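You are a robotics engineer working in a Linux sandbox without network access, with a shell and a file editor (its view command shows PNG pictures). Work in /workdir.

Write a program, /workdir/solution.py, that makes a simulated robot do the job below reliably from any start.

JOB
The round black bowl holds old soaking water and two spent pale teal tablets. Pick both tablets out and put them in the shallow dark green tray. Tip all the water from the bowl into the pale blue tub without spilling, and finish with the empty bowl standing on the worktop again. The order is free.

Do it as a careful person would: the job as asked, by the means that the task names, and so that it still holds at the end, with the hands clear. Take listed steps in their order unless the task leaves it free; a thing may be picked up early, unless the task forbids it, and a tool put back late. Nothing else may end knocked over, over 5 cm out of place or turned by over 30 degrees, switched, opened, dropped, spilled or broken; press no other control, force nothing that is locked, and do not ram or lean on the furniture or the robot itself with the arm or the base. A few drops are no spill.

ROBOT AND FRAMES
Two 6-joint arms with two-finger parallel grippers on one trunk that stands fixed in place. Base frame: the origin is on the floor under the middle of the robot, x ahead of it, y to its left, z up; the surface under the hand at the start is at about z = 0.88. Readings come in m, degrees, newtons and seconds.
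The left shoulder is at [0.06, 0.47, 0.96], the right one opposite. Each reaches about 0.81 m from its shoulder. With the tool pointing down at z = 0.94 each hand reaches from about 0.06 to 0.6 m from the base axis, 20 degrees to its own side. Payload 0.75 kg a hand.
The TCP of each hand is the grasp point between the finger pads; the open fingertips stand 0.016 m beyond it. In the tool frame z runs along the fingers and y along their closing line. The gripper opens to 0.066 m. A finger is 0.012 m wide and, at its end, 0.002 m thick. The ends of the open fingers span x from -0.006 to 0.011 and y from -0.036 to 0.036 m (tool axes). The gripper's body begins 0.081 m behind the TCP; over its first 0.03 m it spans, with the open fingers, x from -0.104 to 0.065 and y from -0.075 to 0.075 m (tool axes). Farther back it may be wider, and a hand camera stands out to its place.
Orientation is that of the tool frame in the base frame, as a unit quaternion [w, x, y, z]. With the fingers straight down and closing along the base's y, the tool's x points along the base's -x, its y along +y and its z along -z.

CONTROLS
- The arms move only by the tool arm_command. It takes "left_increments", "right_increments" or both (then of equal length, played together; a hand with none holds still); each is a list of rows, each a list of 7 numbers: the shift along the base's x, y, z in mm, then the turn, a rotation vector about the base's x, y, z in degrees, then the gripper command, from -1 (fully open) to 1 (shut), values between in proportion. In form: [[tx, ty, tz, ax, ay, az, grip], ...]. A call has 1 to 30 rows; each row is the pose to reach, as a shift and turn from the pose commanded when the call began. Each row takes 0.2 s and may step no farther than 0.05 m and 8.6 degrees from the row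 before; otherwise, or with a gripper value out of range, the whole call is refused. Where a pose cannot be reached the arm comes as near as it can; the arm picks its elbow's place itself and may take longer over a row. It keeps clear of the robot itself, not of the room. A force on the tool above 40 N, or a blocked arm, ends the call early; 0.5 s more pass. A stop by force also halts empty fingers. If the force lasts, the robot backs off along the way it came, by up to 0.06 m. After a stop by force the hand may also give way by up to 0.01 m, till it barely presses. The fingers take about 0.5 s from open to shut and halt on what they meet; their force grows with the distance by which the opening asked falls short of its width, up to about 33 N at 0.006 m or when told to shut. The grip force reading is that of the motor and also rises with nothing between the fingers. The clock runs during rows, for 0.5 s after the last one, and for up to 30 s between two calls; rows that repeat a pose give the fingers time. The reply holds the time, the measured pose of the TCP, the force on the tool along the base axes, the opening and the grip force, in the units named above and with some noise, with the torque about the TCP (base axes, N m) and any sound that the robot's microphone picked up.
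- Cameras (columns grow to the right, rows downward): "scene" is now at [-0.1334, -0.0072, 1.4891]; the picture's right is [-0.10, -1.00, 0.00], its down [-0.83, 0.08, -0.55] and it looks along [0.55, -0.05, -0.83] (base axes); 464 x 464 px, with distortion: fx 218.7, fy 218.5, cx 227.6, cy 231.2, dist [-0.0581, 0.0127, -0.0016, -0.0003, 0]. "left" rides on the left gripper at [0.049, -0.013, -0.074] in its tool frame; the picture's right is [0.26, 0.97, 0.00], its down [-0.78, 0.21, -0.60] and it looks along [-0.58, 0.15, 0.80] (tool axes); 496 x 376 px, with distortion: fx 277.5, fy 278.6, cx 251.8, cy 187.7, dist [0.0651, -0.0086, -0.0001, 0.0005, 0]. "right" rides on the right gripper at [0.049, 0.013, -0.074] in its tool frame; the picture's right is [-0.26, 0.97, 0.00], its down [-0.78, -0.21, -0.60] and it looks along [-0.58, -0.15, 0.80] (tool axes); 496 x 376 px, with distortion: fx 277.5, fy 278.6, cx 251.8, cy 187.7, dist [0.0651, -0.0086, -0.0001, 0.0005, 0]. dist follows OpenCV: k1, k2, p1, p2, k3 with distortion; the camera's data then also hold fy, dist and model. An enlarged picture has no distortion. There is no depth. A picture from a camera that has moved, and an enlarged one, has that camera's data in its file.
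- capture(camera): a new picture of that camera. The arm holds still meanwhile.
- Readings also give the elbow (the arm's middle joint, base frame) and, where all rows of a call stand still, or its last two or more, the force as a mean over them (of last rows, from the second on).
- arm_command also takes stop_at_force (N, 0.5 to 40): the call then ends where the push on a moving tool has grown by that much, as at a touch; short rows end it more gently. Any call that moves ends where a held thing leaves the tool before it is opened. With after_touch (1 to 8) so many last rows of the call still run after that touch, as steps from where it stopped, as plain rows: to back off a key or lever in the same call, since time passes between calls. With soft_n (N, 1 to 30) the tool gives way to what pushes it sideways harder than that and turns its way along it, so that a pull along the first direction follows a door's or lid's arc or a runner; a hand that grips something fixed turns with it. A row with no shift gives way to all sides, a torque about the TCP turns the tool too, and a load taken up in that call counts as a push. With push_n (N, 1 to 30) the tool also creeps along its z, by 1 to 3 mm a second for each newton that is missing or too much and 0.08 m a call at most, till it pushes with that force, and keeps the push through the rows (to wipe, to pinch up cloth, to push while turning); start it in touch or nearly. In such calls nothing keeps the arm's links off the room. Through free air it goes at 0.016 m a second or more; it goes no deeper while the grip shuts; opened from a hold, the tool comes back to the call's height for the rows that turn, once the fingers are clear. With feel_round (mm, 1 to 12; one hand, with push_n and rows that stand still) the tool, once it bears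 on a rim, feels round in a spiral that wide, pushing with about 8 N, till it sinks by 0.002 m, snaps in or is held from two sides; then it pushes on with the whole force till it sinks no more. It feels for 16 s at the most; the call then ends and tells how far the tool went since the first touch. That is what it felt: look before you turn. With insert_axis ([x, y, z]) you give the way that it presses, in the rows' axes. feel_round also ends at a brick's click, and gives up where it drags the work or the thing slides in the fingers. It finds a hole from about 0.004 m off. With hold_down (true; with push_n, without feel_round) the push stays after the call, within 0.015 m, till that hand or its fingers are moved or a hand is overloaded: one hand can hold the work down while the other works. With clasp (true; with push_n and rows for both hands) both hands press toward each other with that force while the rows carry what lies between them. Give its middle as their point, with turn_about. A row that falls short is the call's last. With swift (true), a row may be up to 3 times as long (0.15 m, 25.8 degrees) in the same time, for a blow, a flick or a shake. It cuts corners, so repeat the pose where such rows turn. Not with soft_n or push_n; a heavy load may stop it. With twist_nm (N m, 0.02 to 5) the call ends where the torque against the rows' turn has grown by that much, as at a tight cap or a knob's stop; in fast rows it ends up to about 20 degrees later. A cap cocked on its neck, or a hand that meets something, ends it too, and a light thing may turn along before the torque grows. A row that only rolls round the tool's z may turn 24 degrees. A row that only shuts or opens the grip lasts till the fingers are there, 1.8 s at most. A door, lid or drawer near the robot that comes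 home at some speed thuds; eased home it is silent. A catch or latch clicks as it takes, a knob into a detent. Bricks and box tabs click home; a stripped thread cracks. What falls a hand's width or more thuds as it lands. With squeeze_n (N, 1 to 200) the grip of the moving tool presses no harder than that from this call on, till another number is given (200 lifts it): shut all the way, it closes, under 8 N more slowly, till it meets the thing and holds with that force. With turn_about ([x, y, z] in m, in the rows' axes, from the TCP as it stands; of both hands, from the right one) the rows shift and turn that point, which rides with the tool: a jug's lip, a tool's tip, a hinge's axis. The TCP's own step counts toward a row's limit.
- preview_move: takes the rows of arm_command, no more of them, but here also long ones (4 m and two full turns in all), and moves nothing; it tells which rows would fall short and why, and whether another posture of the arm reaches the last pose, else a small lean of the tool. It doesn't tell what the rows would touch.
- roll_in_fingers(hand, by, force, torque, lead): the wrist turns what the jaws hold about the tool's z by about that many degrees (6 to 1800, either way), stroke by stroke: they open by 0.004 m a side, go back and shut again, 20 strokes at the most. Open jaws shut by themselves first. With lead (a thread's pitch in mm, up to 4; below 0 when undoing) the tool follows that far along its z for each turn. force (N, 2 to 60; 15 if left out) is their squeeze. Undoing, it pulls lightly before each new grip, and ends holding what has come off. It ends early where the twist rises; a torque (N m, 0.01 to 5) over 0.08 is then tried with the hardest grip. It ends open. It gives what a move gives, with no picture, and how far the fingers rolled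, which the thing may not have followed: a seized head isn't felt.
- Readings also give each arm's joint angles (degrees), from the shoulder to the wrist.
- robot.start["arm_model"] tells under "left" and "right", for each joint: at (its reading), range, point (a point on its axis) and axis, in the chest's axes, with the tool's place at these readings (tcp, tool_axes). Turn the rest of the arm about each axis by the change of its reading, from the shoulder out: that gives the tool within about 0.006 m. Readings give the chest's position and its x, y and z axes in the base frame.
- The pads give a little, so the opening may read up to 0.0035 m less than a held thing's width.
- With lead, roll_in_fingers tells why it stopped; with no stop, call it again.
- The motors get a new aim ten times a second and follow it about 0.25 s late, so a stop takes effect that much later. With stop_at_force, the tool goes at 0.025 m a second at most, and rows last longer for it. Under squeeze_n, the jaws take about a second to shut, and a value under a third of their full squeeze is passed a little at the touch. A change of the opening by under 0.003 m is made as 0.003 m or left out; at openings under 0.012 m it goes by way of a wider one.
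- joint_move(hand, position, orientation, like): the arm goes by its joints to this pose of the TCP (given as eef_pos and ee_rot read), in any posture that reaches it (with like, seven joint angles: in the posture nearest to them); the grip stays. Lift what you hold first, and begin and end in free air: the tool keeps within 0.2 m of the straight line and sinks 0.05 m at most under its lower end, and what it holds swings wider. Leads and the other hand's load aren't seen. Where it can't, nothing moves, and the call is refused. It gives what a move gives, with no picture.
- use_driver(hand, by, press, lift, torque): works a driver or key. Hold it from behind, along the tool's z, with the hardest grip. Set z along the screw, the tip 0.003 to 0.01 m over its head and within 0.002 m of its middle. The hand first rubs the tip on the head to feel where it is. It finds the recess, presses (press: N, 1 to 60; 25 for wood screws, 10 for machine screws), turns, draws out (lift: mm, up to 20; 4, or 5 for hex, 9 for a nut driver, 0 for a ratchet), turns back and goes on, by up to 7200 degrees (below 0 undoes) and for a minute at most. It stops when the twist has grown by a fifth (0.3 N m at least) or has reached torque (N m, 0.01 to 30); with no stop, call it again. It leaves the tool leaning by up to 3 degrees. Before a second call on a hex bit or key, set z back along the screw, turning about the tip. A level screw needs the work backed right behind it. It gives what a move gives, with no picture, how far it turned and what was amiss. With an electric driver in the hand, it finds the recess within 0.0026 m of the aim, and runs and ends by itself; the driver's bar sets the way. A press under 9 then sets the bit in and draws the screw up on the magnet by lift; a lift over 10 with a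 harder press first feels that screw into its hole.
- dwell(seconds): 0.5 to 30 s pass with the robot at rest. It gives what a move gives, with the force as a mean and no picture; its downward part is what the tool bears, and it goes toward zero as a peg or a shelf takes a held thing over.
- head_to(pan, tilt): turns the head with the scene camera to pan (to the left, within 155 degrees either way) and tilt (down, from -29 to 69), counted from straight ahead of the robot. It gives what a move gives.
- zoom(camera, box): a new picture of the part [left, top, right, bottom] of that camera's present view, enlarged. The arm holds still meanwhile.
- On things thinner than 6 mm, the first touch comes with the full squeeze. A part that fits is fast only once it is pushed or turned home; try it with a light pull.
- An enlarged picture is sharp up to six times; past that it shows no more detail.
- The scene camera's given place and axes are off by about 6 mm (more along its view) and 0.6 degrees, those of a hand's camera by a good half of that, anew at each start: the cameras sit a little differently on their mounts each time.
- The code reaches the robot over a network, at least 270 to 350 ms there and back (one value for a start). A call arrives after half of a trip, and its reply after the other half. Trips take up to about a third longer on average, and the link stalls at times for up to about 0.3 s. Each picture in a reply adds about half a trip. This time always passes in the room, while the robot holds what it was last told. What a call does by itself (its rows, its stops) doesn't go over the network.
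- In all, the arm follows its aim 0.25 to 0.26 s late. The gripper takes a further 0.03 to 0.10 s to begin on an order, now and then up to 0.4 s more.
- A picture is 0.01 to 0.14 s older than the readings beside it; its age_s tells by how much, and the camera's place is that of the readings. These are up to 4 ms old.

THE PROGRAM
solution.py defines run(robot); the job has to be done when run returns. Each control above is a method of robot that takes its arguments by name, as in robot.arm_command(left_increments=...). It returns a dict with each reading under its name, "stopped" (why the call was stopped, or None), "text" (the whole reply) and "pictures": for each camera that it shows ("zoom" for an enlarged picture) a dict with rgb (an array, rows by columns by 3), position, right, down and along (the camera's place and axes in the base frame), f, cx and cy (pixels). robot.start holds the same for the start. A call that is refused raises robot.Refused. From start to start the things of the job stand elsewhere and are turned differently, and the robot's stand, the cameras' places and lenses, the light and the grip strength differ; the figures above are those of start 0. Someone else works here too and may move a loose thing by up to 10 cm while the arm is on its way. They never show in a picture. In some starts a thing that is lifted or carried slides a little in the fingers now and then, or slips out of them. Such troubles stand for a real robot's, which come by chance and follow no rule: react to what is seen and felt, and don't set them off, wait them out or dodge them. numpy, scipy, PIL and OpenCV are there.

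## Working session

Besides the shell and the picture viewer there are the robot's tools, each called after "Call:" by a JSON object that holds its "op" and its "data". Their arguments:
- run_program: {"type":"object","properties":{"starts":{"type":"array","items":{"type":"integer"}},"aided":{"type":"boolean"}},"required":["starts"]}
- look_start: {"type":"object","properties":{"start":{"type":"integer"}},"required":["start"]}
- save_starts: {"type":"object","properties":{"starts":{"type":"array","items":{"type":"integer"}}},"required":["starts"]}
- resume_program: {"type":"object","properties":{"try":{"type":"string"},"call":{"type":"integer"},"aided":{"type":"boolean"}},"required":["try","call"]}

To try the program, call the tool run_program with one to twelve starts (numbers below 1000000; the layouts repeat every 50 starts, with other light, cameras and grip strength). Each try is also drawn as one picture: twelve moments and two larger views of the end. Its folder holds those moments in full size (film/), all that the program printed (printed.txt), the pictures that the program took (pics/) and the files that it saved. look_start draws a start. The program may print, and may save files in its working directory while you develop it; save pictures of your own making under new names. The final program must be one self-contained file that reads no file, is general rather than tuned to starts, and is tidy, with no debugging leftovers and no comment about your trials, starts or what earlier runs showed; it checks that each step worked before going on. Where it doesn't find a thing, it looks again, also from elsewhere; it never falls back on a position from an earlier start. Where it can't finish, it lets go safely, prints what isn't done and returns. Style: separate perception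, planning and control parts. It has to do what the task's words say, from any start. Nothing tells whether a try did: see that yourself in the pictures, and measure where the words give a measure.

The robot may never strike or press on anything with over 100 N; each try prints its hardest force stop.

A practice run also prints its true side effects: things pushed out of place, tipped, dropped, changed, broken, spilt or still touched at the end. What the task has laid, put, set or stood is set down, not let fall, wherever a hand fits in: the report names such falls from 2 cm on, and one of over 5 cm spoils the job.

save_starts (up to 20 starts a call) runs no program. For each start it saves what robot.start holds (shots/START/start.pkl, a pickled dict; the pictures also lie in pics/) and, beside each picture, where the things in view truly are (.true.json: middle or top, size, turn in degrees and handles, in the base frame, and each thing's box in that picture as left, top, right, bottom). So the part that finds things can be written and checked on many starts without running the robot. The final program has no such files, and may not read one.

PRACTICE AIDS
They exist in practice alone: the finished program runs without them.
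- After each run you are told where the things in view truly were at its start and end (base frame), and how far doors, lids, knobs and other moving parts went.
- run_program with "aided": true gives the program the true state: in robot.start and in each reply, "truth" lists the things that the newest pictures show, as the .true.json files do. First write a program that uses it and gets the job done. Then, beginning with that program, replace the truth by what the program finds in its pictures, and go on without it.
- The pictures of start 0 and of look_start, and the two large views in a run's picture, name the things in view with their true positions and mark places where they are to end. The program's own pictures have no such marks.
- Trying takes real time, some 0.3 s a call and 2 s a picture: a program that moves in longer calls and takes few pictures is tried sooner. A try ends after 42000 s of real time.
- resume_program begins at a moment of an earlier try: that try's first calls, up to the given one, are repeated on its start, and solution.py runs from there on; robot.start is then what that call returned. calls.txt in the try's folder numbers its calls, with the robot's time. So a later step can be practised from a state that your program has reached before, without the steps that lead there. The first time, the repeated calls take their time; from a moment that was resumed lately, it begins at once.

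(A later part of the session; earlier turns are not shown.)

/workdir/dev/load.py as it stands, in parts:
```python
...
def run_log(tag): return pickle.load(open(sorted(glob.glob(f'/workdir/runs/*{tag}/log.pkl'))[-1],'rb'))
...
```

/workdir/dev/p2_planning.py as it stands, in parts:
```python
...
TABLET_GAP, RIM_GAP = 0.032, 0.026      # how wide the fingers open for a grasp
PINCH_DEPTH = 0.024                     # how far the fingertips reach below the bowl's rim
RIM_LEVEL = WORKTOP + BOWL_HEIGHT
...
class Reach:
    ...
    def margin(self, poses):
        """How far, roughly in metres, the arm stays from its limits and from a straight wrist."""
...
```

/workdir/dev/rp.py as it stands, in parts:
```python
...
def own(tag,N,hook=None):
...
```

```bash
cd /workdir/dev; cat p1_perception.py
```

```text
# ---------------------------------------------------------------------------------- perception

class Grid:
    """A raster over the work area: rows run along x and columns along y."""

    def __init__(self, step, low=(0.16, -0.5), high=(0.8, 0.5)):
        self.step, self.low = step, np.array(low)
        self.xy = np.stack(np.meshgrid(*[np.arange(a, b, step) for a, b in zip(low, high)], indexing="ij"), -1)

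    def at(self, z):
        return np.dstack([self.xy, np.full(self.xy.shape[:2], z)])

    def cells(self, points):
        return np.rint((points[..., :2] - self.low) / self.step).astype(np.int32)

    def lookup(self, image, points):
        cells = self.cells(points)
        return image[np.clip(cells[..., 0], 0, image.shape[0] - 1), np.clip(cells[..., 1], 0, image.shape[1] - 1)]


FINE, COARSE = Grid(0.001), Grid(0.004)
MIDDLE = (np.abs(COARSE.xy - [0.42, 0]) < [0.12, 0.35]).all(-1)     # mostly bare worktop
NEAR = (COARSE.xy[..., 0] < 0.66) & (np.abs(COARSE.xy[..., 1]) < 0.42)
WITHIN_REACH = (COARSE.xy[..., 0] < 0.73) & (np.abs(COARSE.xy[..., 1]) < 0.42)


def above(value, low, high):
    return np.clip((value - low) / (high - low), 0, 1)


class View:
    """A picture together with the camera that took it."""

    def __init__(self, picture):
        self.rgb = picture["rgb"].astype(np.float32)
        u, _, vt = np.linalg.svd(np.array([picture["right"], picture["down"], picture["along"]]).T)
        self.pose = Pose(np.array(picture["position"], float), u @ vt)
        self.lens = np.array([[picture["f"], 0, picture["cx"]],
                              [0, picture.get("fy", picture["f"]), picture["cy"]], [0, 0, 1.0]])
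        self.dist = np.array(picture.get("dist", np.zeros(5)), float)
        self.open = np.ones(self.rgb.shape[:2], bool)

    def seen_from(self, pose):
        view = copy.copy(self)
        view.pose = pose
        return view

    def blinded(self, bodies):
        """The view with what lies behind some convex bodies left out of account."""
        view = copy.copy(self)
        covered = np.any([silhouette(self, body) for body in bodies], 0)
        view.open = self.open & ~ndimage.binary_dilation(covered, iterations=4)
        return view

    def project(self, points):
        local = (points - self.pose.position) @ self.pose.axes
        flat = local[..., :2] / np.maximum(local[..., 2:], 0.05 * np.linalg.norm(local, axis=-1, keepdims=True))
        beyond = np.maximum(np.linalg.norm(flat, axis=-1, keepdims=True) / 1.7, 1)     # where the lens model ends
        x, y = np.moveaxis(flat / beyond, -1, 0)
        r2 = x * x + y * y
        k1, k2, p1, p2, k3 = self.dist
        gain = 1 + r2 * (k1 + r2 * (k2 + r2 * k3))
        bent = np.stack([x * gain + 2 * p1 * x * y + p2 * (r2 + 2 * x * x),
                         y * gain + 2 * p2 * x * y + p1 * (r2 + 2 * y * y)], -1)
        return bent * beyond * self.lens[[0, 1], [0, 1]] + self.lens[:2, 2]

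    def rays(self, pixels):
        flat = cv2.undistortPoints(np.asarray(pixels, float).reshape(-1, 1, 2), self.lens, self.dist)[:, 0]
        return np.c_[flat, np.ones(len(flat))] @ self.pose.axes.T

    def on_level(self, pixels, z):
        rays = self.rays(pixels)
        return self.pose.position + rays * ((z - self.pose.position[2]) / rays[:, 2:])

    def from_above(self, image, points):
        """Resamples an image of this view on a raster of points; what is out of view is 0."""
        pixels = self.project(points).astype(np.float32)
        return cv2.remap(image, pixels[..., 0], pixels[..., 1], cv2.INTER_LINEAR)

    def balance(self, bare):
        """Derives colour measures that are relative to the bare worktop, given as a mask on COARSE."""
        samples = self.from_above(self.rgb, COARSE.at(WORKTOP))[bare]
        samples = samples[samples.min(1) > 0]
        if len(samples) < 50:
            samples = self.rgb.reshape(-1, 3)
        level = samples.mean(1)
        grey = np.median(samples[level >= 0.5 * np.percentile(level, 90)], 0)
        smooth = cv2.GaussianBlur(self.rgb, (0, 0), 1.2)
        red, green, blue = np.moveaxis(np.log((smooth + 2) / (grey + 2)), -1, 0)
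        self.light, self.greenness, self.blueness = (red + green + blue) / 3, green - red, blue - green
        self.glare = smooth.max(2) > 248
        self.brightness = (self.rgb / grey).mean(2)
        self.darkness = -3 * self.brightness
        return self

    def likeness(self, name):
        """How well each pixel's colour suits a vessel or the worktop, from 0 to 1."""
        light, green, blue = self.light, self.greenness, self.blueness
        if name == "bowl":
            return above(-light, 0.4, 0.7) * above(blue - green, -0.17, -0.09)
        if name == "tray":
            return above(green - blue, 0.08, 0.17) * above(green, 0.05, 0.11) * above(-light, -0.15, 0.05)
        if name == "tub":
            return np.maximum(above(green + blue, 0.06, 0.14) * above(blue, -0.02, 0.03), self.glare) * above(light, -0.3, -0.05)
        tint = np.maximum(np.abs(green), np.maximum(np.abs(blue), np.abs(green + blue)))
        return ((tint < 0.08) & (light > -0.55) & (light < 0.45) & ~self.glare).astype(np.float32)


def ring(radius, z, count=48):
    angles = np.linspace(0, 2 * np.pi, count, endpoint=False)
    return np.c_[radius * np.cos(angles), radius * np.sin(angles), np.full(count, z)]


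def rounded_box(length, width, z, corner=0.012):
    points = ring(corner, z, 24) @ turn(UP, 7.5).T
    points[:, :2] += np.sign(points[:, :2]) * [length / 2 - corner, width / 2 - corner]
    return points


SHAPES = {"bowl": np.r_[ring(BOWL_FOOT_RADIUS, 0), ring(BOWL_RADIUS, BOWL_HEIGHT)],
          "tablet": np.r_[ring(TABLET_RADIUS, TABLET_HEIGHT - 0.001, 24), ring(TABLET_RADIUS, TABLET_HEIGHT, 24)],
          **{name: np.r_[rounded_box(a - 0.005, b - 0.005, 0.005), rounded_box(a - 0.002, b - 0.002, h)]
             for name, (a, b, h) in BOX_SIZES.items()}}


@dataclass(eq=False)
class Thing:
    name: str
    foot: np.ndarray        # the middle of its underside
    yaw: float = 0.0
    support: float = 0.0    # the share of its outline that the picture bore out

    @property
    def pose(self):
        return Pose(self.foot, turn(UP, self.yaw))

    @property
    def points(self):
        return self.pose.apply(SHAPES[self.name])

    @property
    def height(self):
        return SHAPES[self.name][:, 2].max()

    @property
    def middle(self):
        return self.foot + 0.5 * self.height * UP

    def distance(self, point):
        return np.linalg.norm(point[..., :2] - self.foot[:2], axis=-1)

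    def outside_by(self, points):
        """Level distance of points from the rim: negative within it."""
        if self.name not in BOX_SIZES:
            return self.distance(points) - SHAPES[self.name][:, 0].max()
        beyond = np.abs(self.pose.inverse().apply(points)[..., :2]) - np.array(BOX_SIZES[self.name][:2]) / 2 + 0.012
        return np.linalg.norm(np.maximum(beyond, 0), axis=-1) + np.minimum(beyond.max(-1), 0) - 0.012


def outline_weights(pixels, spacing):
    """Evenly spaced samples of a convex outline, as blends of its corners, and their outward normals."""
    hull = cv2.convexHull(pixels.astype(np.float32), returnPoints=False)[:, 0]
    edges = pixels[np.roll(hull, -1)] - pixels[hull]
    lengths = np.maximum(np.linalg.norm(edges, axis=1), 1e-6)
    starts = np.cumsum(lengths) - lengths
    along = np.arange(0, lengths.sum(), max(spacing, lengths.sum() / 300))
    edge = np.searchsorted(starts, along, side="right") - 1
    share = (along - starts[edge]) / lengths[edge]
    weights = np.zeros((len(along), len(pixels)))
    weights[np.arange(len(along)), hull[edge]] = 1 - share
    weights[np.arange(len(along)), np.roll(hull, -1)[edge]] += share
    normals = unit(edges[edge] @ np.array([[0.0, -1.0], [1.0, 0.0]]))
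    outward = np.sign(((weights @ pixels - pixels.mean(0)) * normals).sum(1, keepdims=True))
    return weights, normals * outward


def fit_outlines(view, image, bodies, start, reaches, prior):
    """Fits convex bodies to the places where an image falls off from their inside to their outside.

    bodies(values) gives a list of point sets; prior is how far each value may be expected to stray.
    Returns the values and the share of the outline in sight that lies on such an edge.
    """
    values, support, image = np.array(start, float), 0.0, np.where(view.open, image, np.nan)
    for reach in reaches:
        samples = [outline_weights(view.project(body), 2.0) for body in bodies(values)]
        normals = np.vstack([normal for _, normal in samples])

        def outline(v):
            return view.project(np.vstack([w @ body for (w, _), body in zip(samples, bodies(v))]))

        steps = np.arange(-reach - 3, reach + 3.1, 0.5)
        lines = outline(values)[:, None] + normals[:, None] * steps[:, None]
        profile = ndimage.map_coordinates(image, [lines[..., 1], lines[..., 0]], order=1, cval=np.nan)
        fall = np.nan_to_num(-ndimage.gaussian_filter1d(profile, 2.0, axis=1, order=1))[:, 5:-5]
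        rows, peak = np.arange(len(fall)), fall[:, 1:-1].argmax(1) + 1
        before, best, after = fall[rows, peak - 1], fall[rows, peak], fall[rows, peak + 1]
        found = (best > 0.0375) & (best >= np.maximum(before, after))
        if found.sum() < 8:
            return values, 0.0
        offset = steps[peak + 5] + 0.25 * (before - after) / np.minimum(before - 2 * best + after, -1e-9)
        edges = outline(values) + normals * np.where(found, offset, 0)[:, None]

        def misfit(v):
            return np.r_[((outline(v) - edges) * normals).sum(1)[found], (v - start) / prior]

        values = least_squares(misfit, values, loss="cauchy", f_scale=max(0.7, reach / 6), x_scale=prior).x
        in_sight = np.isfinite(profile).all(1).sum()
        support = (np.abs(misfit(values)[:found.sum()]) < 0.7 * reach).sum() / max(in_sight, found.sum(), 0.6 * len(found))
    return values, support


def fit_thing(view, image, guess, slack):
    """Refines where a thing stands that is light in an image, given a guess that is good to about slack.

    The size is left a little free for vessels: colour edges are blurred, and the range is not exact.
    """
    def bodies(values):
        x, y, yaw, size = values
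        return [Thing(guess.name, np.array([x, y, guess.foot[2]]), yaw).pose.apply(SHAPES[guess.name] * size)]

    pixels_per_metre = view.lens[0, 0] / np.linalg.norm(guess.foot - view.pose.position)
    reaches = np.clip(pixels_per_metre * np.array([slack, slack / 2, 0.0025]), 3, 30)
    prior = np.array([0.02, 0.02, *{"tablet": (0.01, 1e-5), "bowl": (0.01, 0.003)}.get(guess.name, (20.0, 0.01))])
    (x, y, yaw, size), support = fit_outlines(view, image, bodies, [*guess.foot[:2], guess.yaw, 1.0], reaches, prior)
    return Thing(guess.name, np.array([x, y, guess.foot[2]]), yaw, support * (abs(size - 1) < 0.1))


def silhouette(view, points):
    mask = np.zeros(view.rgb.shape[:2], np.uint8)
    cv2.fillConvexPoly(mask, cv2.convexHull(np.rint(view.project(points)).astype(np.int32)), 1)
    return mask > 0


def disc(radius, step):
    size = 2 * int(radius / step) + 1
    return cv2.getStructuringElement(cv2.MORPH_ELLIPSE, (size, size)).astype(np.float32)


def blobs(view, image, grid, z, radius, allowed, count):
    """The places, best first, where a round patch at height z stands out in an image."""
    top = view.from_above(image * view.open, grid.at(z))
    inner, middle, outer = [disc(radius * scale, grid.step) for scale in (0.9, 1.35, 1.8)]
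    sums = [cv2.filter2D(top, -1, kernel, borderType=cv2.BORDER_CONSTANT) for kernel in (inner, middle, outer)]
    score = (sums[0] / inner.sum() - 0.8 * (sums[2] - sums[1]) / (outer.sum() - middle.sum())) * allowed
    places = []
    while len(places) < count and score.max() > 0.25:
        places.append(grid.xy[np.unravel_index(score.argmax(), score.shape)])
        score[np.linalg.norm(grid.xy - places[-1], axis=-1) < 1.5 * radius] = 0
    return places


def find_vessel(view, name, near=None):
    """The bowl, tray or tub in a view, optionally not far from where it was; None if it doesn't show."""
    likeness = view.likeness(name)
    edges = view.darkness if name == "bowl" else likeness
    allowed = WITHIN_REACH if near is None else near.distance(COARSE.xy) < 0.15

    def filling(thing):
        mask = silhouette(view, thing.points) & view.open
        return likeness[mask].mean() if mask.any() else 0.0

    found = [] if near is None else [fit_thing(view, edges, near, 0.008)]
    middle = WORKTOP + SHAPES[name][:, 2].max() * 0.55
    shifts = np.stack(combinations(*[np.arange(-0.024, 0.025, 0.008)] * 2, [0]), -1)
    yaws = [0] if name == "bowl" else range(0, 180, 10)
    for place in blobs(view, likeness, COARSE, middle, 0.05 if name == "bowl" else 0.06, allowed, 3):
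        guess = max((Thing(name, np.array([*place, WORKTOP]), yaw) for yaw in yaws), key=filling)
        guess = max((Thing(name, guess.foot + shift, guess.yaw) for shift in shifts), key=filling)
        if filling(guess) > 0.4:
            guess = fit_thing(view, edges, guess, 0.015)
            found += [fit_thing(view, edges, Thing(name, guess.foot, guess.yaw + yaw), 0.008) for yaw in (0, 90)[:len(yaws)]]
    found = [thing for thing in found if thing.support > 0.45 and filling(thing) > 0.5]
    return max(found, key=lambda thing: thing.support * filling(thing), default=None)


def floor_in_sight(view, bowl, inset):
    """The mask of where the bowl's floor shows past its rim."""
    floor, opening = ring(BOWL_FOOT_RADIUS - inset, FLOOR), ring(BOWL_RADIUS - inset, BOWL_HEIGHT)
    return silhouette(view, bowl.pose.apply(floor)) & silhouette(view, bowl.pose.apply(opening))


def has_left(view, vessel):
    """Whether bare worktop shows where a vessel is thought to stand."""
    inside = silhouette(view, vessel.middle + 0.9 * (vessel.points - vessel.middle))
    bare = (view.likeness("worktop") > view.likeness(vessel.name)) & inside & view.open
    if vessel.name == "bowl":
        bare &= ~floor_in_sight(view, vessel, -0.008)      # water is as grey as the worktop
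    return ndimage.binary_opening(bare).sum() > 0.015 * inside.sum()


def find_tablets(view, region, z):
    """The tablets that lie at height z in a region, a mask on COARSE.

    They show as discs that are greener than their ground or, in a vessel, lighter.
    """
    ground = region & (view.from_above(view.open.astype(np.float32), COARSE.at(z)) > 0.99)
    if not ground.any():
        return []
    level = np.exp(view.light)
    mint = view.greenness * level / (level + 0.25)
    usual_level, usual_mint = [np.median(view.from_above(image, COARSE.at(z))[ground]) for image in (level, mint)]
    image = above(mint - usual_mint, 0.02, 0.1)
    if z > WORKTOP:
        image = np.maximum(image, above(level - usual_level, 0.1, 0.6))
    else:
        image = image * above(view.light, -0.45, -0.15) * above(np.abs(view.blueness - 0.06), 0.1, 0.07)
    grid = Grid(0.0015, COARSE.xy[ground].min(0) - 0.025, COARSE.xy[ground].max(0) + 0.025)
    tablets = []
    for place in blobs(view, image, grid, z + TABLET_HEIGHT, TABLET_RADIUS, COARSE.lookup(region, grid.xy), 4):
        tablet = fit_thing(view, image, Thing("tablet", np.array([*place, z])), 0.005)
        if tablet.support > 0.45 and all(tablet.distance(other.foot) > TABLET_RADIUS for other in tablets):
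            tablets.append(tablet)
    return tablets[:2]


def holds_water(view, bowl):
    """Whether the bowl's floor has the light grey of water and not its own black."""
    shows = floor_in_sight(view, bowl, 0.008)
    return shows.any() and np.percentile(view.brightness[shows], 30) > 0.33


def speckle(view):
    """The worktop's grain as seen from above on FINE, and the mask of where it shows."""
    points = FINE.at(WORKTOP)
    level = np.log(view.from_above(view.brightness, points) + 0.04)
    grain = cv2.GaussianBlur(level, (0, 0), 1.0) - cv2.GaussianBlur(level, (0, 0), 3.5)
    plain = (view.from_above(view.likeness("worktop"), points) > 0.5) & (np.abs(grain) < 0.14)
    plain = cv2.erode(cv2.medianBlur(plain.astype(np.uint8), 3), np.ones((7, 7), np.uint8)) > 0
    return np.clip(grain, -0.06, 0.06) * plain, plain


class WorktopMap:
    """What the scene camera tells of the worktop: its grain, and where it is bare."""

    def __init__(self, views):
        self.eye = views[0].pose.position
        self.grain = np.zeros(FINE.xy.shape[:2], np.float32)
        plain = np.zeros(self.grain.shape, bool)
        for view in views:
            grain, shows = speckle(view)
            self.grain[shows & ~plain] = grain[shows & ~plain]
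            plain |= shows
        energy = cv2.cornerMinEigenVal(cv2.GaussianBlur(self.grain, (0, 0), 1.0), 15)
        speckled = plain & (energy > 0.3 * np.median(energy[plain & COARSE.lookup(MIDDLE, FINE.xy)]))
        patches, _ = ndimage.label(ndimage.binary_opening(FINE.lookup(speckled, COARSE.xy), np.ones((3, 3))))
        self.bare = patches == 1 + np.bincount(patches.ravel(), minlength=2)[1:].argmax()

    def covered(self, points):
        """The spots of the worktop that points hide from the scene camera."""
        sight = points - self.eye
        return self.eye + sight * (WORKTOP - self.eye[2]) / sight[..., 2:]

    def free(self, things):
        """Where on COARSE nothing but some known things stands on the worktop."""
        hidden = np.zeros(self.bare.shape, np.uint8)
        for thing in things:
            cv2.fillConvexPoly(hidden, cv2.convexHull(COARSE.cells(self.covered(thing.points))[:, ::-1].copy()), 1)
        free = self.bare | ndimage.binary_dilation(hidden, iterations=3)
        return ~ndimage.binary_opening(np.pad(~free, 2, constant_values=True), np.ones((4, 4)))[2:-2, 2:-2]

    def clutter_heights(self, free):
        """The most that whatever stands beyond the free worktop can rise above it, on COARSE."""
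        clutter = ~free & (COARSE.xy[..., 0] > np.percentile(COARSE.xy[free][:, 0], 15))
        heights, standing = np.zeros(free.shape), clutter.copy()
        for height in np.arange(0, 0.1, 0.005):
            standing &= COARSE.lookup(clutter, self.covered(COARSE.at(WORKTOP + height)))
            heights += 0.005 * standing
        return ndimage.maximum_filter(heights, 5)

    def matches(self, view, reach, half=14):
        """Pixels of a view and the points of the map whose grain they show."""
        grain, plain = speckle(view)
        cover = cv2.blur(plain.astype(np.float32), (2 * half + 1,) * 2, borderType=cv2.BORDER_CONSTANT)
        cells = np.argwhere(cover[half:-half:10, half:-half:10] > 0.75) * 10 + half
        cells = cells[np.argsort(np.linalg.norm(FINE.xy[tuple(cells.T)] - view.pose.position[:2], axis=1))[:600]]
        padded, span = np.pad(self.grain, reach + half), 2 * (reach + half) + 1
        pairs = []
        for i, j in cells[::max(1, len(cells) // 200)]:
            patch = grain[i - half:i + half + 1, j - half:j + half + 1]
            score = cv2.matchTemplate(padded[i:i + span, j:j + span], patch, cv2.TM_CCORR_NORMED)
            a, b = np.unravel_index(score.argmax(), score.shape)
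            if score[a, b] > 0.4 and 0 < min(a, b) and max(a, b) < 2 * reach:
                finer = [0.5 * (low - high) / min(low - 2 * peak + high, -1e-9)
                         for low, peak, high in (score[a - 1:a + 2, b], score[a, b - 1:b + 2])]
                pairs.append([*FINE.xy[i, j], *(FINE.xy[i, j] + (np.array([a, b]) + finer - reach) * FINE.step)])
        pairs = np.reshape(pairs, (-1, 2, 2))
        return pairs[:, 0], pairs[:, 1]

    def locate(self, view):
        """The view with its camera's true pose, or None if too little of the worktop shows."""
        for reach in (45, 10, 4):
            seen, mapped = self.matches(view.balance(self.bare), reach)
            if len(seen) < 12:
                return None
            if reach > 10:
                _, agree = cv2.estimateAffine2D(seen * 1000, mapped * 1000, ransacReprojThreshold=2.5)
                seen, mapped = seen[agree[:, 0] > 0], mapped[agree[:, 0] > 0]
                if len(seen) < 8:
                    return None
            pixels = view.project(np.c_[seen, np.full(len(seen), WORKTOP)])

            def corrected(change):
                return view.seen_from(view.pose.moved(change[:3] / 1000, change[3:]))

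            def misfit(change):
                miss = (corrected(change).on_level(pixels, WORKTOP)[:, :2] - mapped) * 1000
                return np.r_[miss.ravel(), change * [0.02, 0.02, 0.02, 0.05, 0.05, 0.05]]

            fit = least_squares(misfit, np.zeros(6), loss="cauchy", f_scale=1.0 if reach > 10 else 0.4)
            view = corrected(fit.x)
        close = np.linalg.norm(fit.fun[:-6].reshape(-1, 2), axis=1) < 0.8
        spread = np.sqrt(np.linalg.eigvalsh(np.cov(mapped[close].T))) if close.sum() >= 25 else [0.0]
        return view.balance(self.bare) if min(spread) > 0.015 else None


def calibrate_mount(view, nominal, gap):
    """The hand camera's pose in the tool frame, from the outline of the fingers, and the support for it."""
    def fingers(change):
        correction = nominal @ nominal.moved(change[:3], change[3:]).inverse()
        return [correction.apply(finger_points(gap, side, (0, 0.035))) for side in (-1, 1)]

    prior = np.array([0.004, 0.004, 0.004, 0.1, 0.1, 0.1])
    change, support = fit_outlines(view.seen_from(nominal), view.darkness, fingers, np.zeros(6), (30, 14, 6, 3), prior)
    return nominal.moved(change[:3], change[3:]), support


def range_error(view, bowl):
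    """The shift of a camera, in its own axes, that gives the bowl its known size."""
    def body(values):
        return [SHAPES["bowl"] * values[2] + [*values[:2], WORKTOP]]

    (x, y, scale), support = fit_outlines(view, view.darkness, body, [*bowl.foot[:2], 1.0], (8, 4, 3),
                                          np.array([0.02, 0.02, 0.1]))
    if support < 0.6 or abs(scale - 1) > 0.06:
        return np.zeros(3)
    return (view.pose.position - [x, y, WORKTOP]) @ view.pose.axes * (1 / scale - 1)
```

```bash
cd /workdir/dev; mkdir -p bak29; cp p0_head.py p1_perception.py p2_planning.py p3_control.py dev_log.py bak29/; cat t47.py; echo ------; cat t61.py; echo -----; cat mkheld2.py; echo -----; cat rp.py; echo ----; cat load.py; cat t59.py
```

```text
from load import *
for f in DS:
    L=pickle.load(open(f'../runs/005_start{f}/log.pkl','rb')); T={t['name']:t for t in L['truth']}
    o=[]; v=View(L['all']).balance(MIDDLE); V={n:find_vessel(v,n) for n in VESSELS}
    M=WorktopMap([View(p).balance(MIDDLE) for p in L['tiles']]); S=Scene(V,M); b=V['bowl']
    S.tablets=[Thing('tablet',b.foot+UP*FLOOR+k*.016*heading(T['tint bowl']['yaw'])) for k in (1,-1)]
    t0=time.time()
    for t in S.tablets:
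        best=None
        for h in HANDS:
            R=Reach(h); g=plan_pick(S,R,t)
            if g.pose is None: continue
            p=plan_place(S,R,tray_spots(S),g.pose)
            if p.pose is not None and (best is None or g.score>best[0].score): best=g,p,R,h
        if best is None: o.append('NO PICK'); continue
        g,p,R,h=best; r=tablet_route(S,R,tips_at(g.pose,RIM_LEVEL+.01),p.pose); tips=r.apply(TIP[None])[:,0]; ov=V['tray'].outside_by(tips)<0
        o.append('%s %.1f l%.0f>%.0f n%d m%.0f over tray %s'%(h[0],g.score*1000,lean_of(g.pose),lean_of(p.pose),len(tips),R.margin(r).min()*1000,((tips[ov,2][[0,ov.sum()//2,-1]]-WORKTOP)*1000).round().astype(int)))
    t1=time.time(); S.tablets=[]
    class A: 
        def __init__(s,h): s.reach=Reach(h); s.hand=h
    def sp(r,h):
        p=plan_pour(S,r,h); return Choice(p.pose and p.pose[0],p.score)
    J=Job.__new__(Job); J.scene=S; J.arms=[A(h) for h in HANDS]; plan=J.plan_hold(sp)
    if plan:
        a,h,b=plan; P=plan_pour(S,a.reach,h,bearing(b.axes[:,0])).pose; lips=P.apply(ring(BOWL_RADIUS,BOWL_HEIGHT))[...,2].min(-1)
        r=bowl_route(a.reach,h,b,P[0]); rr=righting_route(a.reach,h,P[-1]); back=bowl_route(a.reach,h,rr[-1]@h.inverse(),b)
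        o.append('%s lean %.0f rel%.0f lip %.0f route n%d m%.0f right m%.0f back n%d m%.0f'%(a.hand,lean_of(h),(bearing(P.axes[-1][:,2])-V['tub'].yaw+90)%180-90,(lips[FLOWING].mean()-.885)*1000,len(r.position),a.reach.margin(r).min()*1000,a.reach.margin(rr).min()*1000,len(back.position),a.reach.margin(back).min()*1000))
        T=P@h; e=a.reach.elbow(a.reach.span(T)); el=np.arctan2(e[:,2],(e*unit(a.reach.span(T)*[1,1,0])).sum(-1))*np.linalg.norm((T.position-a.reach.shoulder)[:,:2],axis=1).mean()*1000; o.append('sh %s'%(el[[10,11,14,17,20,23,26,30,34]]-el[11]).round().astype(int))
    print(f,*o,'%.1f %.1f'%(t1-t0,time.time()-t1),sep=' | ')
------
from load import *
def fit_hold(view,tool,hold):
    bowl=tool@hold.inverse()
    def body(c): return [bowl.apply(SHAPES['bowl']-c[2]*UP)+[c[0],c[1],0]]
    c,s=fit_outlines(view,view.darkness,body,np.zeros(3),(12,6,3),np.array([.003,.003,.015]))
    return c,s,body(c)[0]
D=[d for f in sorted(glob.glob('sheld_*.pkl')) for d in pickle.load(open(f,'rb'))]; ims=[]
for d in D:
    tool,hold=Pose(*d['pose']),Pose(*d['hold'])
    v=View(d['pic']).seen_from(Pose(*d['cam'])).balance(d['bare']).blinded(d['parts'])
    c,s,b=fit_hold(v,tool,hold); bowl=tool@hold.inverse()
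    T={t['name']:t for t in d['truth']}; off=np.r_[(d['tub']-T[NAMES['tub']]['centre'])[:2],0] if NAMES['tub'] in T else np.zeros(3)
    e=(np.array(T['tint bowl']['centre'])+off-bowl.apply(.030*UP))*1000
    print(d['tag'].replace('_start','/'),d['call'],'t%d'%T['tint bowl']['tilt'],'fit',(c*1000).round().astype(int),'s%.2f'%s,'true-est',e.round().astype(int))
-----
# collects scene views taken while the bowl is held -> sheld_*.pkl
import rp,pickle,sys,numpy as np
out=[]
for tag in sys.argv[1:]:
    def hook(G):
        f=G['Head'].work_area
        def w(s):
            v=f(s); J=G['J']
            if J.hold is not None:
                i=len(G['LOG'].log); P=lambda p:(p.position,p.axes); a=J.carrier; o=G['LOG'].log[-1][2]
                out.append(dict(tag=tag,call=i,pic=o['pictures']['zoom'],cam=P(v.pose),pose=P(a.pose),hold=P(J.hold),gap=a.gap,bare=s.bare,parts=a.parts,reading=P(a.reading),truth=o['truth'],tub=J.scene.vessels['tub'].foot))
            return v
        G['Head'].work_area=w
    rp.own(tag,9999,hook)
pickle.dump(out,open('sheld_%s.pkl'%sys.argv[1],'wb'))
-----
# rp.py: replay a run with the CURRENT perception on hooks; own(tag,n) replays with the run's own code
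import sys,pickle,glob,numpy as np,io,contextlib,types
def own(tag,N,hook=None):
    d=sorted(glob.glob(f'/workdir/runs/*{tag}'))[-1]; L=pickle.load(open(d+'/log.pkl','rb'))
    m=types.ModuleType('old'); sys.modules['old']=m; G=m.__dict__
    exec(compile(open(d+'/solution.py').read(),'old','exec'),G)
    class End(BaseException): pass
    class R:
        class Refused(Exception): pass
        start=L['start']; i=0
        def __getattr__(s,n):
            def f(**k):
                if s.i>=min(N,len(L['log'])) or L['log'][s.i][0]!=n: raise End
                s.i+=1; return L['log'][s.i-1][2]
            return f
    G['LOG']=G['Logged'](R()); J=G['Job'](G['LOG']); G['J']=J
    if hook: hook(G)
    try:
        with contextlib.redirect_stdout(io.StringIO()): J.do()
    except End: pass
    return J,G,L
----
import sys,time,pickle,glob,json,os
from mont import mont
for f in ['p0_head.py','p1_perception.py','p2_planning.py','p3_control.py']:
    if os.path.exists('/workdir/dev/'+f): exec(compile(open('/workdir/dev/'+f).read(),f,'exec'))
np.set_printoptions(suppress=True,linewidth=200,precision=4)
NAMES={'bowl':'tint bowl','tray':'spent battery tray','tub':'detergent tablet tub'}
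def gam(i,g=0.7): return (255*(i/255.)**g).astype('uint8')
def show(view,bodies,g=.7):
    im=np.ascontiguousarray(gam(view.rgb[...,::-1],g))
    for b in bodies: cv2.polylines(im,[cv2.convexHull(np.rint(view.project(b)*16).astype(np.int32))],True,(0,0,255),1,cv2.LINE_AA,4)
    return im

DS=['1','4','6','9','15','18','53','58','61','64']
def run_log(tag): return pickle.load(open(sorted(glob.glob(f'/workdir/runs/*{tag}/log.pkl'))[-1],'rb'))
def pic(L,i): return list(L['log'][i-1][2]['pictures'].values())[0]
def fpic(tag,n):
    f=glob.glob(sorted(glob.glob(f'/workdir/runs/*{tag}'))[-1]+f'/pics/{n:03d}_*.png')[0]
    return dict(json.load(open(f[:-4]+'.json')),rgb=cv2.imread(f)[...,::-1].copy())
# t59.py RUN lo hi hand : the bowl in the tool frame per call
from load import *
L=run_log(sys.argv[1]); G=L['log']; h=sys.argv[4]; ref=None; out=[]
for j in range(int(sys.argv[2])-1,int(sys.argv[3])):
    n,k,o=G[j]; b=next((t for t in o.get('truth',[]) if t['name']=='tint bowl'),None)
    if h+'_eef_pos' in o and b:
        r=read_pose(o,h).inverse().apply(np.array(b['centre']))*1000; ref=r if ref is None else ref
        out.append('%d t%.0f %s t%d z%.0f'%(j+1,o['clock'],(r-ref).round().astype(int),b['tilt'],b['foot_top_z'][0]*1000-880))
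print(' | '.join(out).replace('[ ','[').replace('  ',' '))
```

```bash
cd /workdir/dev; python t47.py | cut -c1-330 | sed 's/over tray \[[^]]*\]//g' > /tmp/a24.txt; sed -i 's/^PINCH_DEPTH = 0.024 /PINCH_DEPTH = 0.036 /' p2_planning.py; python t47.py | sed 's/over tray \[[^]]*\]//g' > /tmp/a36.txt; cut -d'|' -f1,4 /tmp/a24.txt; echo; cut -d'|' -f1,4 /tmp/a36.txt
```

```text
1 | right lean -30 rel0 lip 26 route n61 m5 right m34 back n61 m7 
4 | 0.5 0.8
6 | right lean -0 rel-0 lip 26 route n21 m16 right m26 back n21 m16 
9 | right lean 30 rel0 lip 26 route n19 m32 right m26 back n19 m32 
15 | right lean -20 rel-0 lip 26 route n33 m10 right m27 back n33 m11 
18 | right lean -30 rel0 lip 26 route n27 m9 right m45 back n27 m11 
53 | right lean -10 rel0 lip 26 route n33 m16 right m26 back n33 m18 
58 | right lean -30 rel0 lip 26 route n31 m12 right m22 back n31 m12 
61 | right lean -30 rel0 lip 26 route n27 m11 right m64 back n27 m11 
64 | right lean 30 rel0 lip 26 route n23 m13 right m51 back n23 m13 

1 | right lean -30 rel0 lip 26 route n25 m13 right m28 back n25 m17 
4 | 0.5 0.7
6 | right lean -0 rel-0 lip 26 route n21 m21 right m26 back n21 m21 
9 | right lean 30 rel0 lip 26 route n19 m34 right m29 back n19 m34 
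15 | right lean -20 rel-0 lip 26 route n36 m14 right m30 back n36 m14 
18 | right lean -30 rel0 lip 26 route n27 m18 right m34 back n27 m17 
53 | right lean -20 rel0 lip 26 route n31 m20 right m26 back n31 m20 
58 | right lean -30 rel0 lip 26 route n33 m16 right m25 back n33 m17 
61 | right lean -30 rel0 lip 26 route n66 m1 right m42 back n66 m3 
64 | right lean 30 rel0 lip 26 route n23 m22 right m47 back n23 m21 
```

```bash
cd /workdir/dev; cat > t63.py <<'E'
# why 'tub out of reach' in 029/60
import rp,sys,numpy as np
out=[]
def hook(G):
    f=G['can_carry']; pp=G['plan_pour']; ph=G['Job'].plan_hold
    def w(reach,hold,a,b):
        m=reach.margin(G['bowl_route'](reach,hold,a,b)); out.append((len(G['LOG'].log),'carry lean %.0f'%G['lean_of'](hold),a.position.round(3),round(G['bearing'](a.axes[:,0])),b.position.round(3),round(G['bearing'](b.axes[:,0])),(m.min()*1000).round(1),int(m.argmin()),len(m))); return f(reach,hold,a,b)
    G['can_carry']=w
    def w2(scene,reach,hold,towards=None):
        r=pp(scene,reach,hold,towards)
        if towards is not None: out.append((len(G['LOG'].log),'pour',towards,r.score))
        return r
    G['plan_pour']=w2
rp.own('029_start60',9999,hook)
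for o in out: print(*o)
E
python t63.py
```

```text
115 carry lean -30 [0.373 0.111 0.88 ] -61 [ 0.354 -0.193  0.939] 39 -5.2 47 66
115 carry lean 30 [0.373 0.111 0.88 ] -166 [ 0.404 -0.185  0.939] -96 5.9 0 26
115 carry lean -30 [0.373 0.111 0.88 ] 179 [ 0.382 -0.232  0.939] 39 -3.8 37 56
115 carry lean 30 [0.373 0.111 0.88 ] -66 [ 0.383 -0.197  0.939] 24 7.1 0 27
144 pour 178.86396480162216 -0.07426988713466544
144 carry lean -30 [0.373 0.11  0.879] 179 [ 0.383 -0.228  0.939] 39 -4.5 37 56
175 carry lean -30 [0.371 0.112 0.88 ] -61 [ 0.354 -0.191  0.939] 39 -4.9 47 66
175 carry lean -20 [0.371 0.112 0.88 ] -71 [ 0.353 -0.2    0.939] 39 -1.0 0 64
175 carry lean 30 [0.371 0.112 0.88 ] -166 [ 0.404 -0.183  0.939] -96 11.8 0 26
175 carry lean -30 [0.371 0.112 0.88 ] 179 [ 0.383 -0.228  0.939] 39 -4.5 37 56
175 carry lean -20 [0.371 0.112 0.88 ] -161 [ 0.374 -0.227  0.939] 39 -1.0 0 52
175 carry lean 30 [0.371 0.112 0.88 ] -66 [ 0.383 -0.196  0.939] 24 12.1 0 27
201 pour -71.37908415605919 -0.07190969672788629
201 carry lean -20 [0.371 0.11  0.884] -71 [ 0.35  -0.202  0.939] 39 -1.0 0 64
```

```bash
cd /workdir/dev; python t61.py | awk '{printf "%s%s", $0, (NR%2?"   ||   ":"\n")}' | sed 's/true-est/te/g; s/  */ /g'; python - <<'E'
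import pickle
L=pickle.load(open('/workdir/runs/029_start60/log.pkl','rb'))
print([ (j['range']) for j in L['start']['arm_model']['right']['joints']] if 'joints' in L['start']['arm_model']['right'] else L['start']['arm_model']['right'])
E
```

```text
025/4 147 t1 fit [11 0 6] s0.96 te [5 3 1] || 025/4 204 t26 fit [7 0 8] s0.91 te [-1 4 3]
025/4 207 t29 fit [7 1 8] s0.98 te [-2 4 3] || 025/4 227 t7 fit [ 9 -3 6] s0.76 te [1 1 4]
025/5 159 t28 fit [ 1 4 -7] s0.58 te [-2 0 6] || 025/5 161 t30 fit [-26 -1 -19] s0.36 te [-2 -1 6]
025/5 183 t5 fit [ 0 -2 -1] s0.47 te [-3 1 6] || 025/6 154 t30 fit [0 7 0] s0.67 te [0 5 2]
025/6 157 t33 fit [ 5 0 -16] s0.64 te [-1 8 2] || 025/6 177 t1 fit [8 5 1] s1.00 te [7 8 4]
025/8 156 t26 fit [ 1 2 -9] s0.37 te [-1 -3 10] || 025/8 159 t29 fit [ 1 1 -7] s0.32 te [-2 -2 9]
025/8 181 t6 fit [ 5 1 -9] s0.64 te [ 0 3 12] || 025/9 193 t30 fit [-1 -3 -2] s0.83 te [-3 0 3]
025/9 196 t33 fit [-1 -3 -1] s0.75 te [-3 -1 3] || 025/9 215 t1 fit [ 3 -3 3] s0.98 te [-3 -3 3]
025/10 158 t27 fit [ -1 -5 -32] s0.60 te [-7 2 4] || 025/10 160 t30 fit [ 0 -5 -15] s0.76 te [-8 2 4]
025/10 181 t7 fit [0 8 2] s0.43 te [-1 7 0] || 029/54 151 t1 fit [11 1 0] s0.99 te [10 0 2]
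029/54 222 t31 fit [ 0 -3 -2] s0.94 te [-6 -5 5] || 029/54 225 t34 fit [-2 -3 -4] s0.89 te [-6 -6 5]
029/54 246 t7 fit [ 0 6 -7] s0.78 te [-1 5 10] || 029/60 149 t0 fit [ 0 1 -13] s0.34 te [ 0 -1 -14]
029/60 231 t29 fit [2 0 9] s0.78 te [ 2 3 -5] || 029/60 233 t33 fit [ 5 -5 17] s0.81 te [ 2 3 -4]
029/60 263 t6 fit [ 1 0 22] s0.88 te [ 0 2 -22] || 029/11 163 t25 fit [ 3 -2 2] s0.90 te [-5 3 3]
029/11 165 t27 fit [ 1 -2 0] s0.86 te [-6 3 3] || 029/11 186 t10 fit [ -5 -1 -12] s0.57 te [-1 4 7]
029/12 157 t30 fit [0 1 2] s0.87 te [-2 1 0] || 029/12 160 t32 fit [-4 1 1] s0.75 te [-3 0 -2]
029/12 181 t1 fit [0 1 1] s0.97 te [-1 2 1] || 029/13 144 t5 fit [7 1 1] s1.00 te [3 0 7]
029/13 214 t30 fit [0 4 0] s0.80 te [ 1 0 -3] || 029/13 216 t32 fit [ 1 4 -3] s0.79 te [ 1 1 -3]
029/13 238 t9 fit [4 8 2] s0.80 te [0 6 6] || 029/14 260 t21 fit [15 -7 -2] s0.74 te [-1 0 4]
029/14 263 t20 fit [14 -5 3] s0.86 te [0 0 3] || 029/14 283 t21 fit [1 1 4] s0.57 te [-3 2 -1]
{'at': [0.06, -19.26, 0.0, 90.73, 0.06, 108.92, 0.13], 'range': [[-175.0, 175.0], [-104.0, 70.0], [0.0, 0.0], [2.0, 178.0], [-175.0, 175.0], [-105.0, 126.0], [-175.0, 175.0]], 'point': [[0.06, -0.47, -0.0481], [0.06, -0.47, 0.0], [0.06, -0.47, 0.0], [0.0173, -0.47, 0.3029], [0.2069, -0.4698, 0.3664], [0.3017, -0.4697, 0.3982], [0.301, -0.4696, 0.2935]], 'axis': [[0.0, 0.0, 1.0], [-0.001, 1.0, 0.0], [0.0, 0.0, 0.0], [-0.001, 1.0, 0.0], [0.9482, 0.001, 0.3178], [-0.0014, 1.0, 0.001], [-0.0068, 0.001, -1.0]], 'slides': [False, False, False, False, False, False, False], 'tcp': [0.3004, -0.4696, 0.1985], 'tool_axes': [[-1.0, 0.0016, 0.006], [0.0016, 1.0, 0.0009], [-0.006, 0.001, -1.0]]}
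```

```bash
cd /workdir/dev; cat t58.py; python t58.py 029_start60 029_start13 029_start14 029_start54| cut -c1-420
```

```text
# t58.py RUN.. : pinch steps (time, gap, force) and the bowl's depth in the fingers afterwards
from load import *
for tag in sys.argv[1:]:
    L=run_log(tag); G=L['log']; B=lambda o:next((t for t in o['truth'] if t['name']=='tint bowl'),None)
    for i,(n,k,o) in enumerate(G):
        if n=='arm_command' and k.get('squeeze_n')==200:
            h='right' if 'right_increments' in k else 'left'; g=33*(1-k[h+'_increments'][0][6])
            t0=[oo['clock'] for _,_,oo in G[:i] if 'clock' in oo][-1:] or [o['clock']]
            print('%s%.1f>%.1f F%.0f %.1fs%s'%(tag[:3]+'/'+tag[9:]+' ' if g>12 else '',g,o[h+'_finger_gap']*1000,o[h+'_finger_force'],o['clock']-t0[0],'!'*bool(o['stopped'])),end=' | ')
            if g==0 or o['stopped']:
                ref=None; last=None; out=[]
                for j,(n2,k2,o2) in enumerate(G[i:]):
                    if h+'_eef_pos' in o2 and B(o2):
                        if o2[h+'_finger_gap']>.007: break
                        r=read_pose(o2,h).inverse().apply(np.array(B(o2)['centre']))*1000
                        if ref is None: ref=last=r
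                        if np.abs(r-last).max()>5: out.append('%d:%s g%.1f F%.0f t%d'%(i+j+1,(r-ref).round().astype(int),o2[h+'_finger_gap']*1000,o2[h+'_finger_force'],B(o2)['tilt'])); last=r
                print('\n     ',*out[:6])
029/60 13.0>13.3 F0 1.9s | 9.7>10.1 F1 1.7s | 6.4>5.9 F0 2.2s | 3.1>3.9 F3 1.6s | 0.0>4.3 F4 6.5s | 
      145:[-5  2 15] g2.3 F23 t2
029/60 13.0>12.9 F0 1.9s | 9.7>10.1 F0 1.7s | 6.4>5.9 F0 1.7s | 3.1>3.9 F0 1.7s | 0.0>2.3 F23 1.7s | 
      204:[-2  0  6] g2.3 F23 t3 216:[-2  5 10] g2.3 F23 t4 238:[ 4  2 10] g2.3 F23 t103 242:[-2  3 13] g2.3 F23 t41 244:[-4  5 20] g2.3 F23 t9 247:[-6  7 25] g2.3 F22 t6
029/13 13.0>12.9 F0 1.9s | 9.7>10.1 F0 1.7s | 6.4>5.9 F0 1.6s | 3.1>3.1 F20 2.2s! | 
     
029/13 13.0>12.9 F0 1.9s | 9.7>10.1 F0 1.8s | 6.4>6.2 F2 1.6s | 3.1>5.9 F8 1.9s | 0.0>5.6 F20 1.8s | 
      200:[ 8  0 -3] g5.3 F20 t3 202:[14  3 -6] g5.3 F20 t2 205:[19  9 -7] g5.3 F20 t1 211:[18  8 -2] g5.3 F20 t29 220:[14 -3  3] g4.8 F20 t76 221:[ 6 -1  3] g4.8 F20 t94
029/14 13.0>13.0 F0 1.8s | 9.7>10.1 F0 1.7s | 6.4>6.0 F1 1.7s | 3.1>5.5 F8 1.8s | 0.0>5.0 F25 1.7s | 
      267:[ 4 -7  5] g2.4 F25 t72 272:[3 0 5] g2.2 F25 t23
029/54 13.0>13.4 F0 1.8s | 9.7>8.8 F0 1.6s | 6.4>7.5 F0 1.6s | 3.1>2.9 F0 2.3s | 0.0>2.4 F23 1.7s | 
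     
029/54 13.0>12.9 F0 1.8s | 9.7>10.0 F0 1.6s | 6.4>7.1 F0 2.2s | 3.1>4.4 F6 2.0s | 0.0>3.9 F23 1.6s | 
      229:[-4 -8 -2] g3.2 F22 t84 233:[-1 -1 -4] g3.2 F23 t64 235:[ 5  3 -5] g3.2 F23 t23
```

```bash
cd /workdir/dev; python - <<'E'
from load import *
L=run_log('029_start60'); G=L['log']
for j in range(136,150):
    n,k,o=G[j]; h='right'
    print(j+1,n,[np.round(k[x][0][6],3) for x in k if 'incr' in x],o.get('clock'),o.get(h+'_finger_gap'),o.get(h+'_finger_force'),o.get('left_finger_gap'),o.get('left_finger_force'),o.get('stopped'))
print(G[140][2]['text'][:300])
E
```

```text
137 arm_command [np.float64(0.606)] 225.7 0.0133 0.1 0.0655 0.0 None
138 arm_command [np.float64(0.706)] 227.4 0.0101 0.8 0.0655 0.0 None
139 arm_command [np.float64(0.806)] 229.6 0.0059 0.1 0.0655 0.0 None
140 arm_command [np.float64(0.906)] 231.2 0.0039 3.0 0.0655 0.0 None
141 arm_command [np.float64(1.0)] 237.7 0.0043 3.6 0.0655 0.1 None
142 zoom [] None None None None None None
143 dwell [] 254.2 0.0043 3.3 0.0655 0.1 None
144 zoom [] None None None None None None
145 arm_command [np.float64(1.0)] 257.4 0.0023 22.6 0.0655 0.0 None
146 arm_command [np.float64(1.0)] 258.9 0.0023 23.2 0.0655 0.0 None
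147 arm_command [np.float64(1.0)] 260.4 0.0023 22.5 0.0655 0.1 None
148 arm_command [np.float64(1.0)] 262.0 0.0023 23.0 0.0655 0.1 None
149 zoom [] None None None None None None
150 arm_command [np.float64(1.0)] 264.5 0.0023 23.1 0.0655 0.0 None
clock: 237.7
left_eef_pos: [0.306, 0.4641, 1.1692]
left_ee_rot: [-0.007, -0.017, 1.0, -0.011]
left_force: [1.8, 0.2, 0.5]
left_mean force: [1.68, -0.23, 0.54]
left_ft_torque: [-0.03, -0.01, 0.01]
left_finger_gap: 0.0655
left_finger_force: 0.1
left_joint angles: [0.4, -17.3, 0.0, 86.9, 1.3, 111.2, 2.
```

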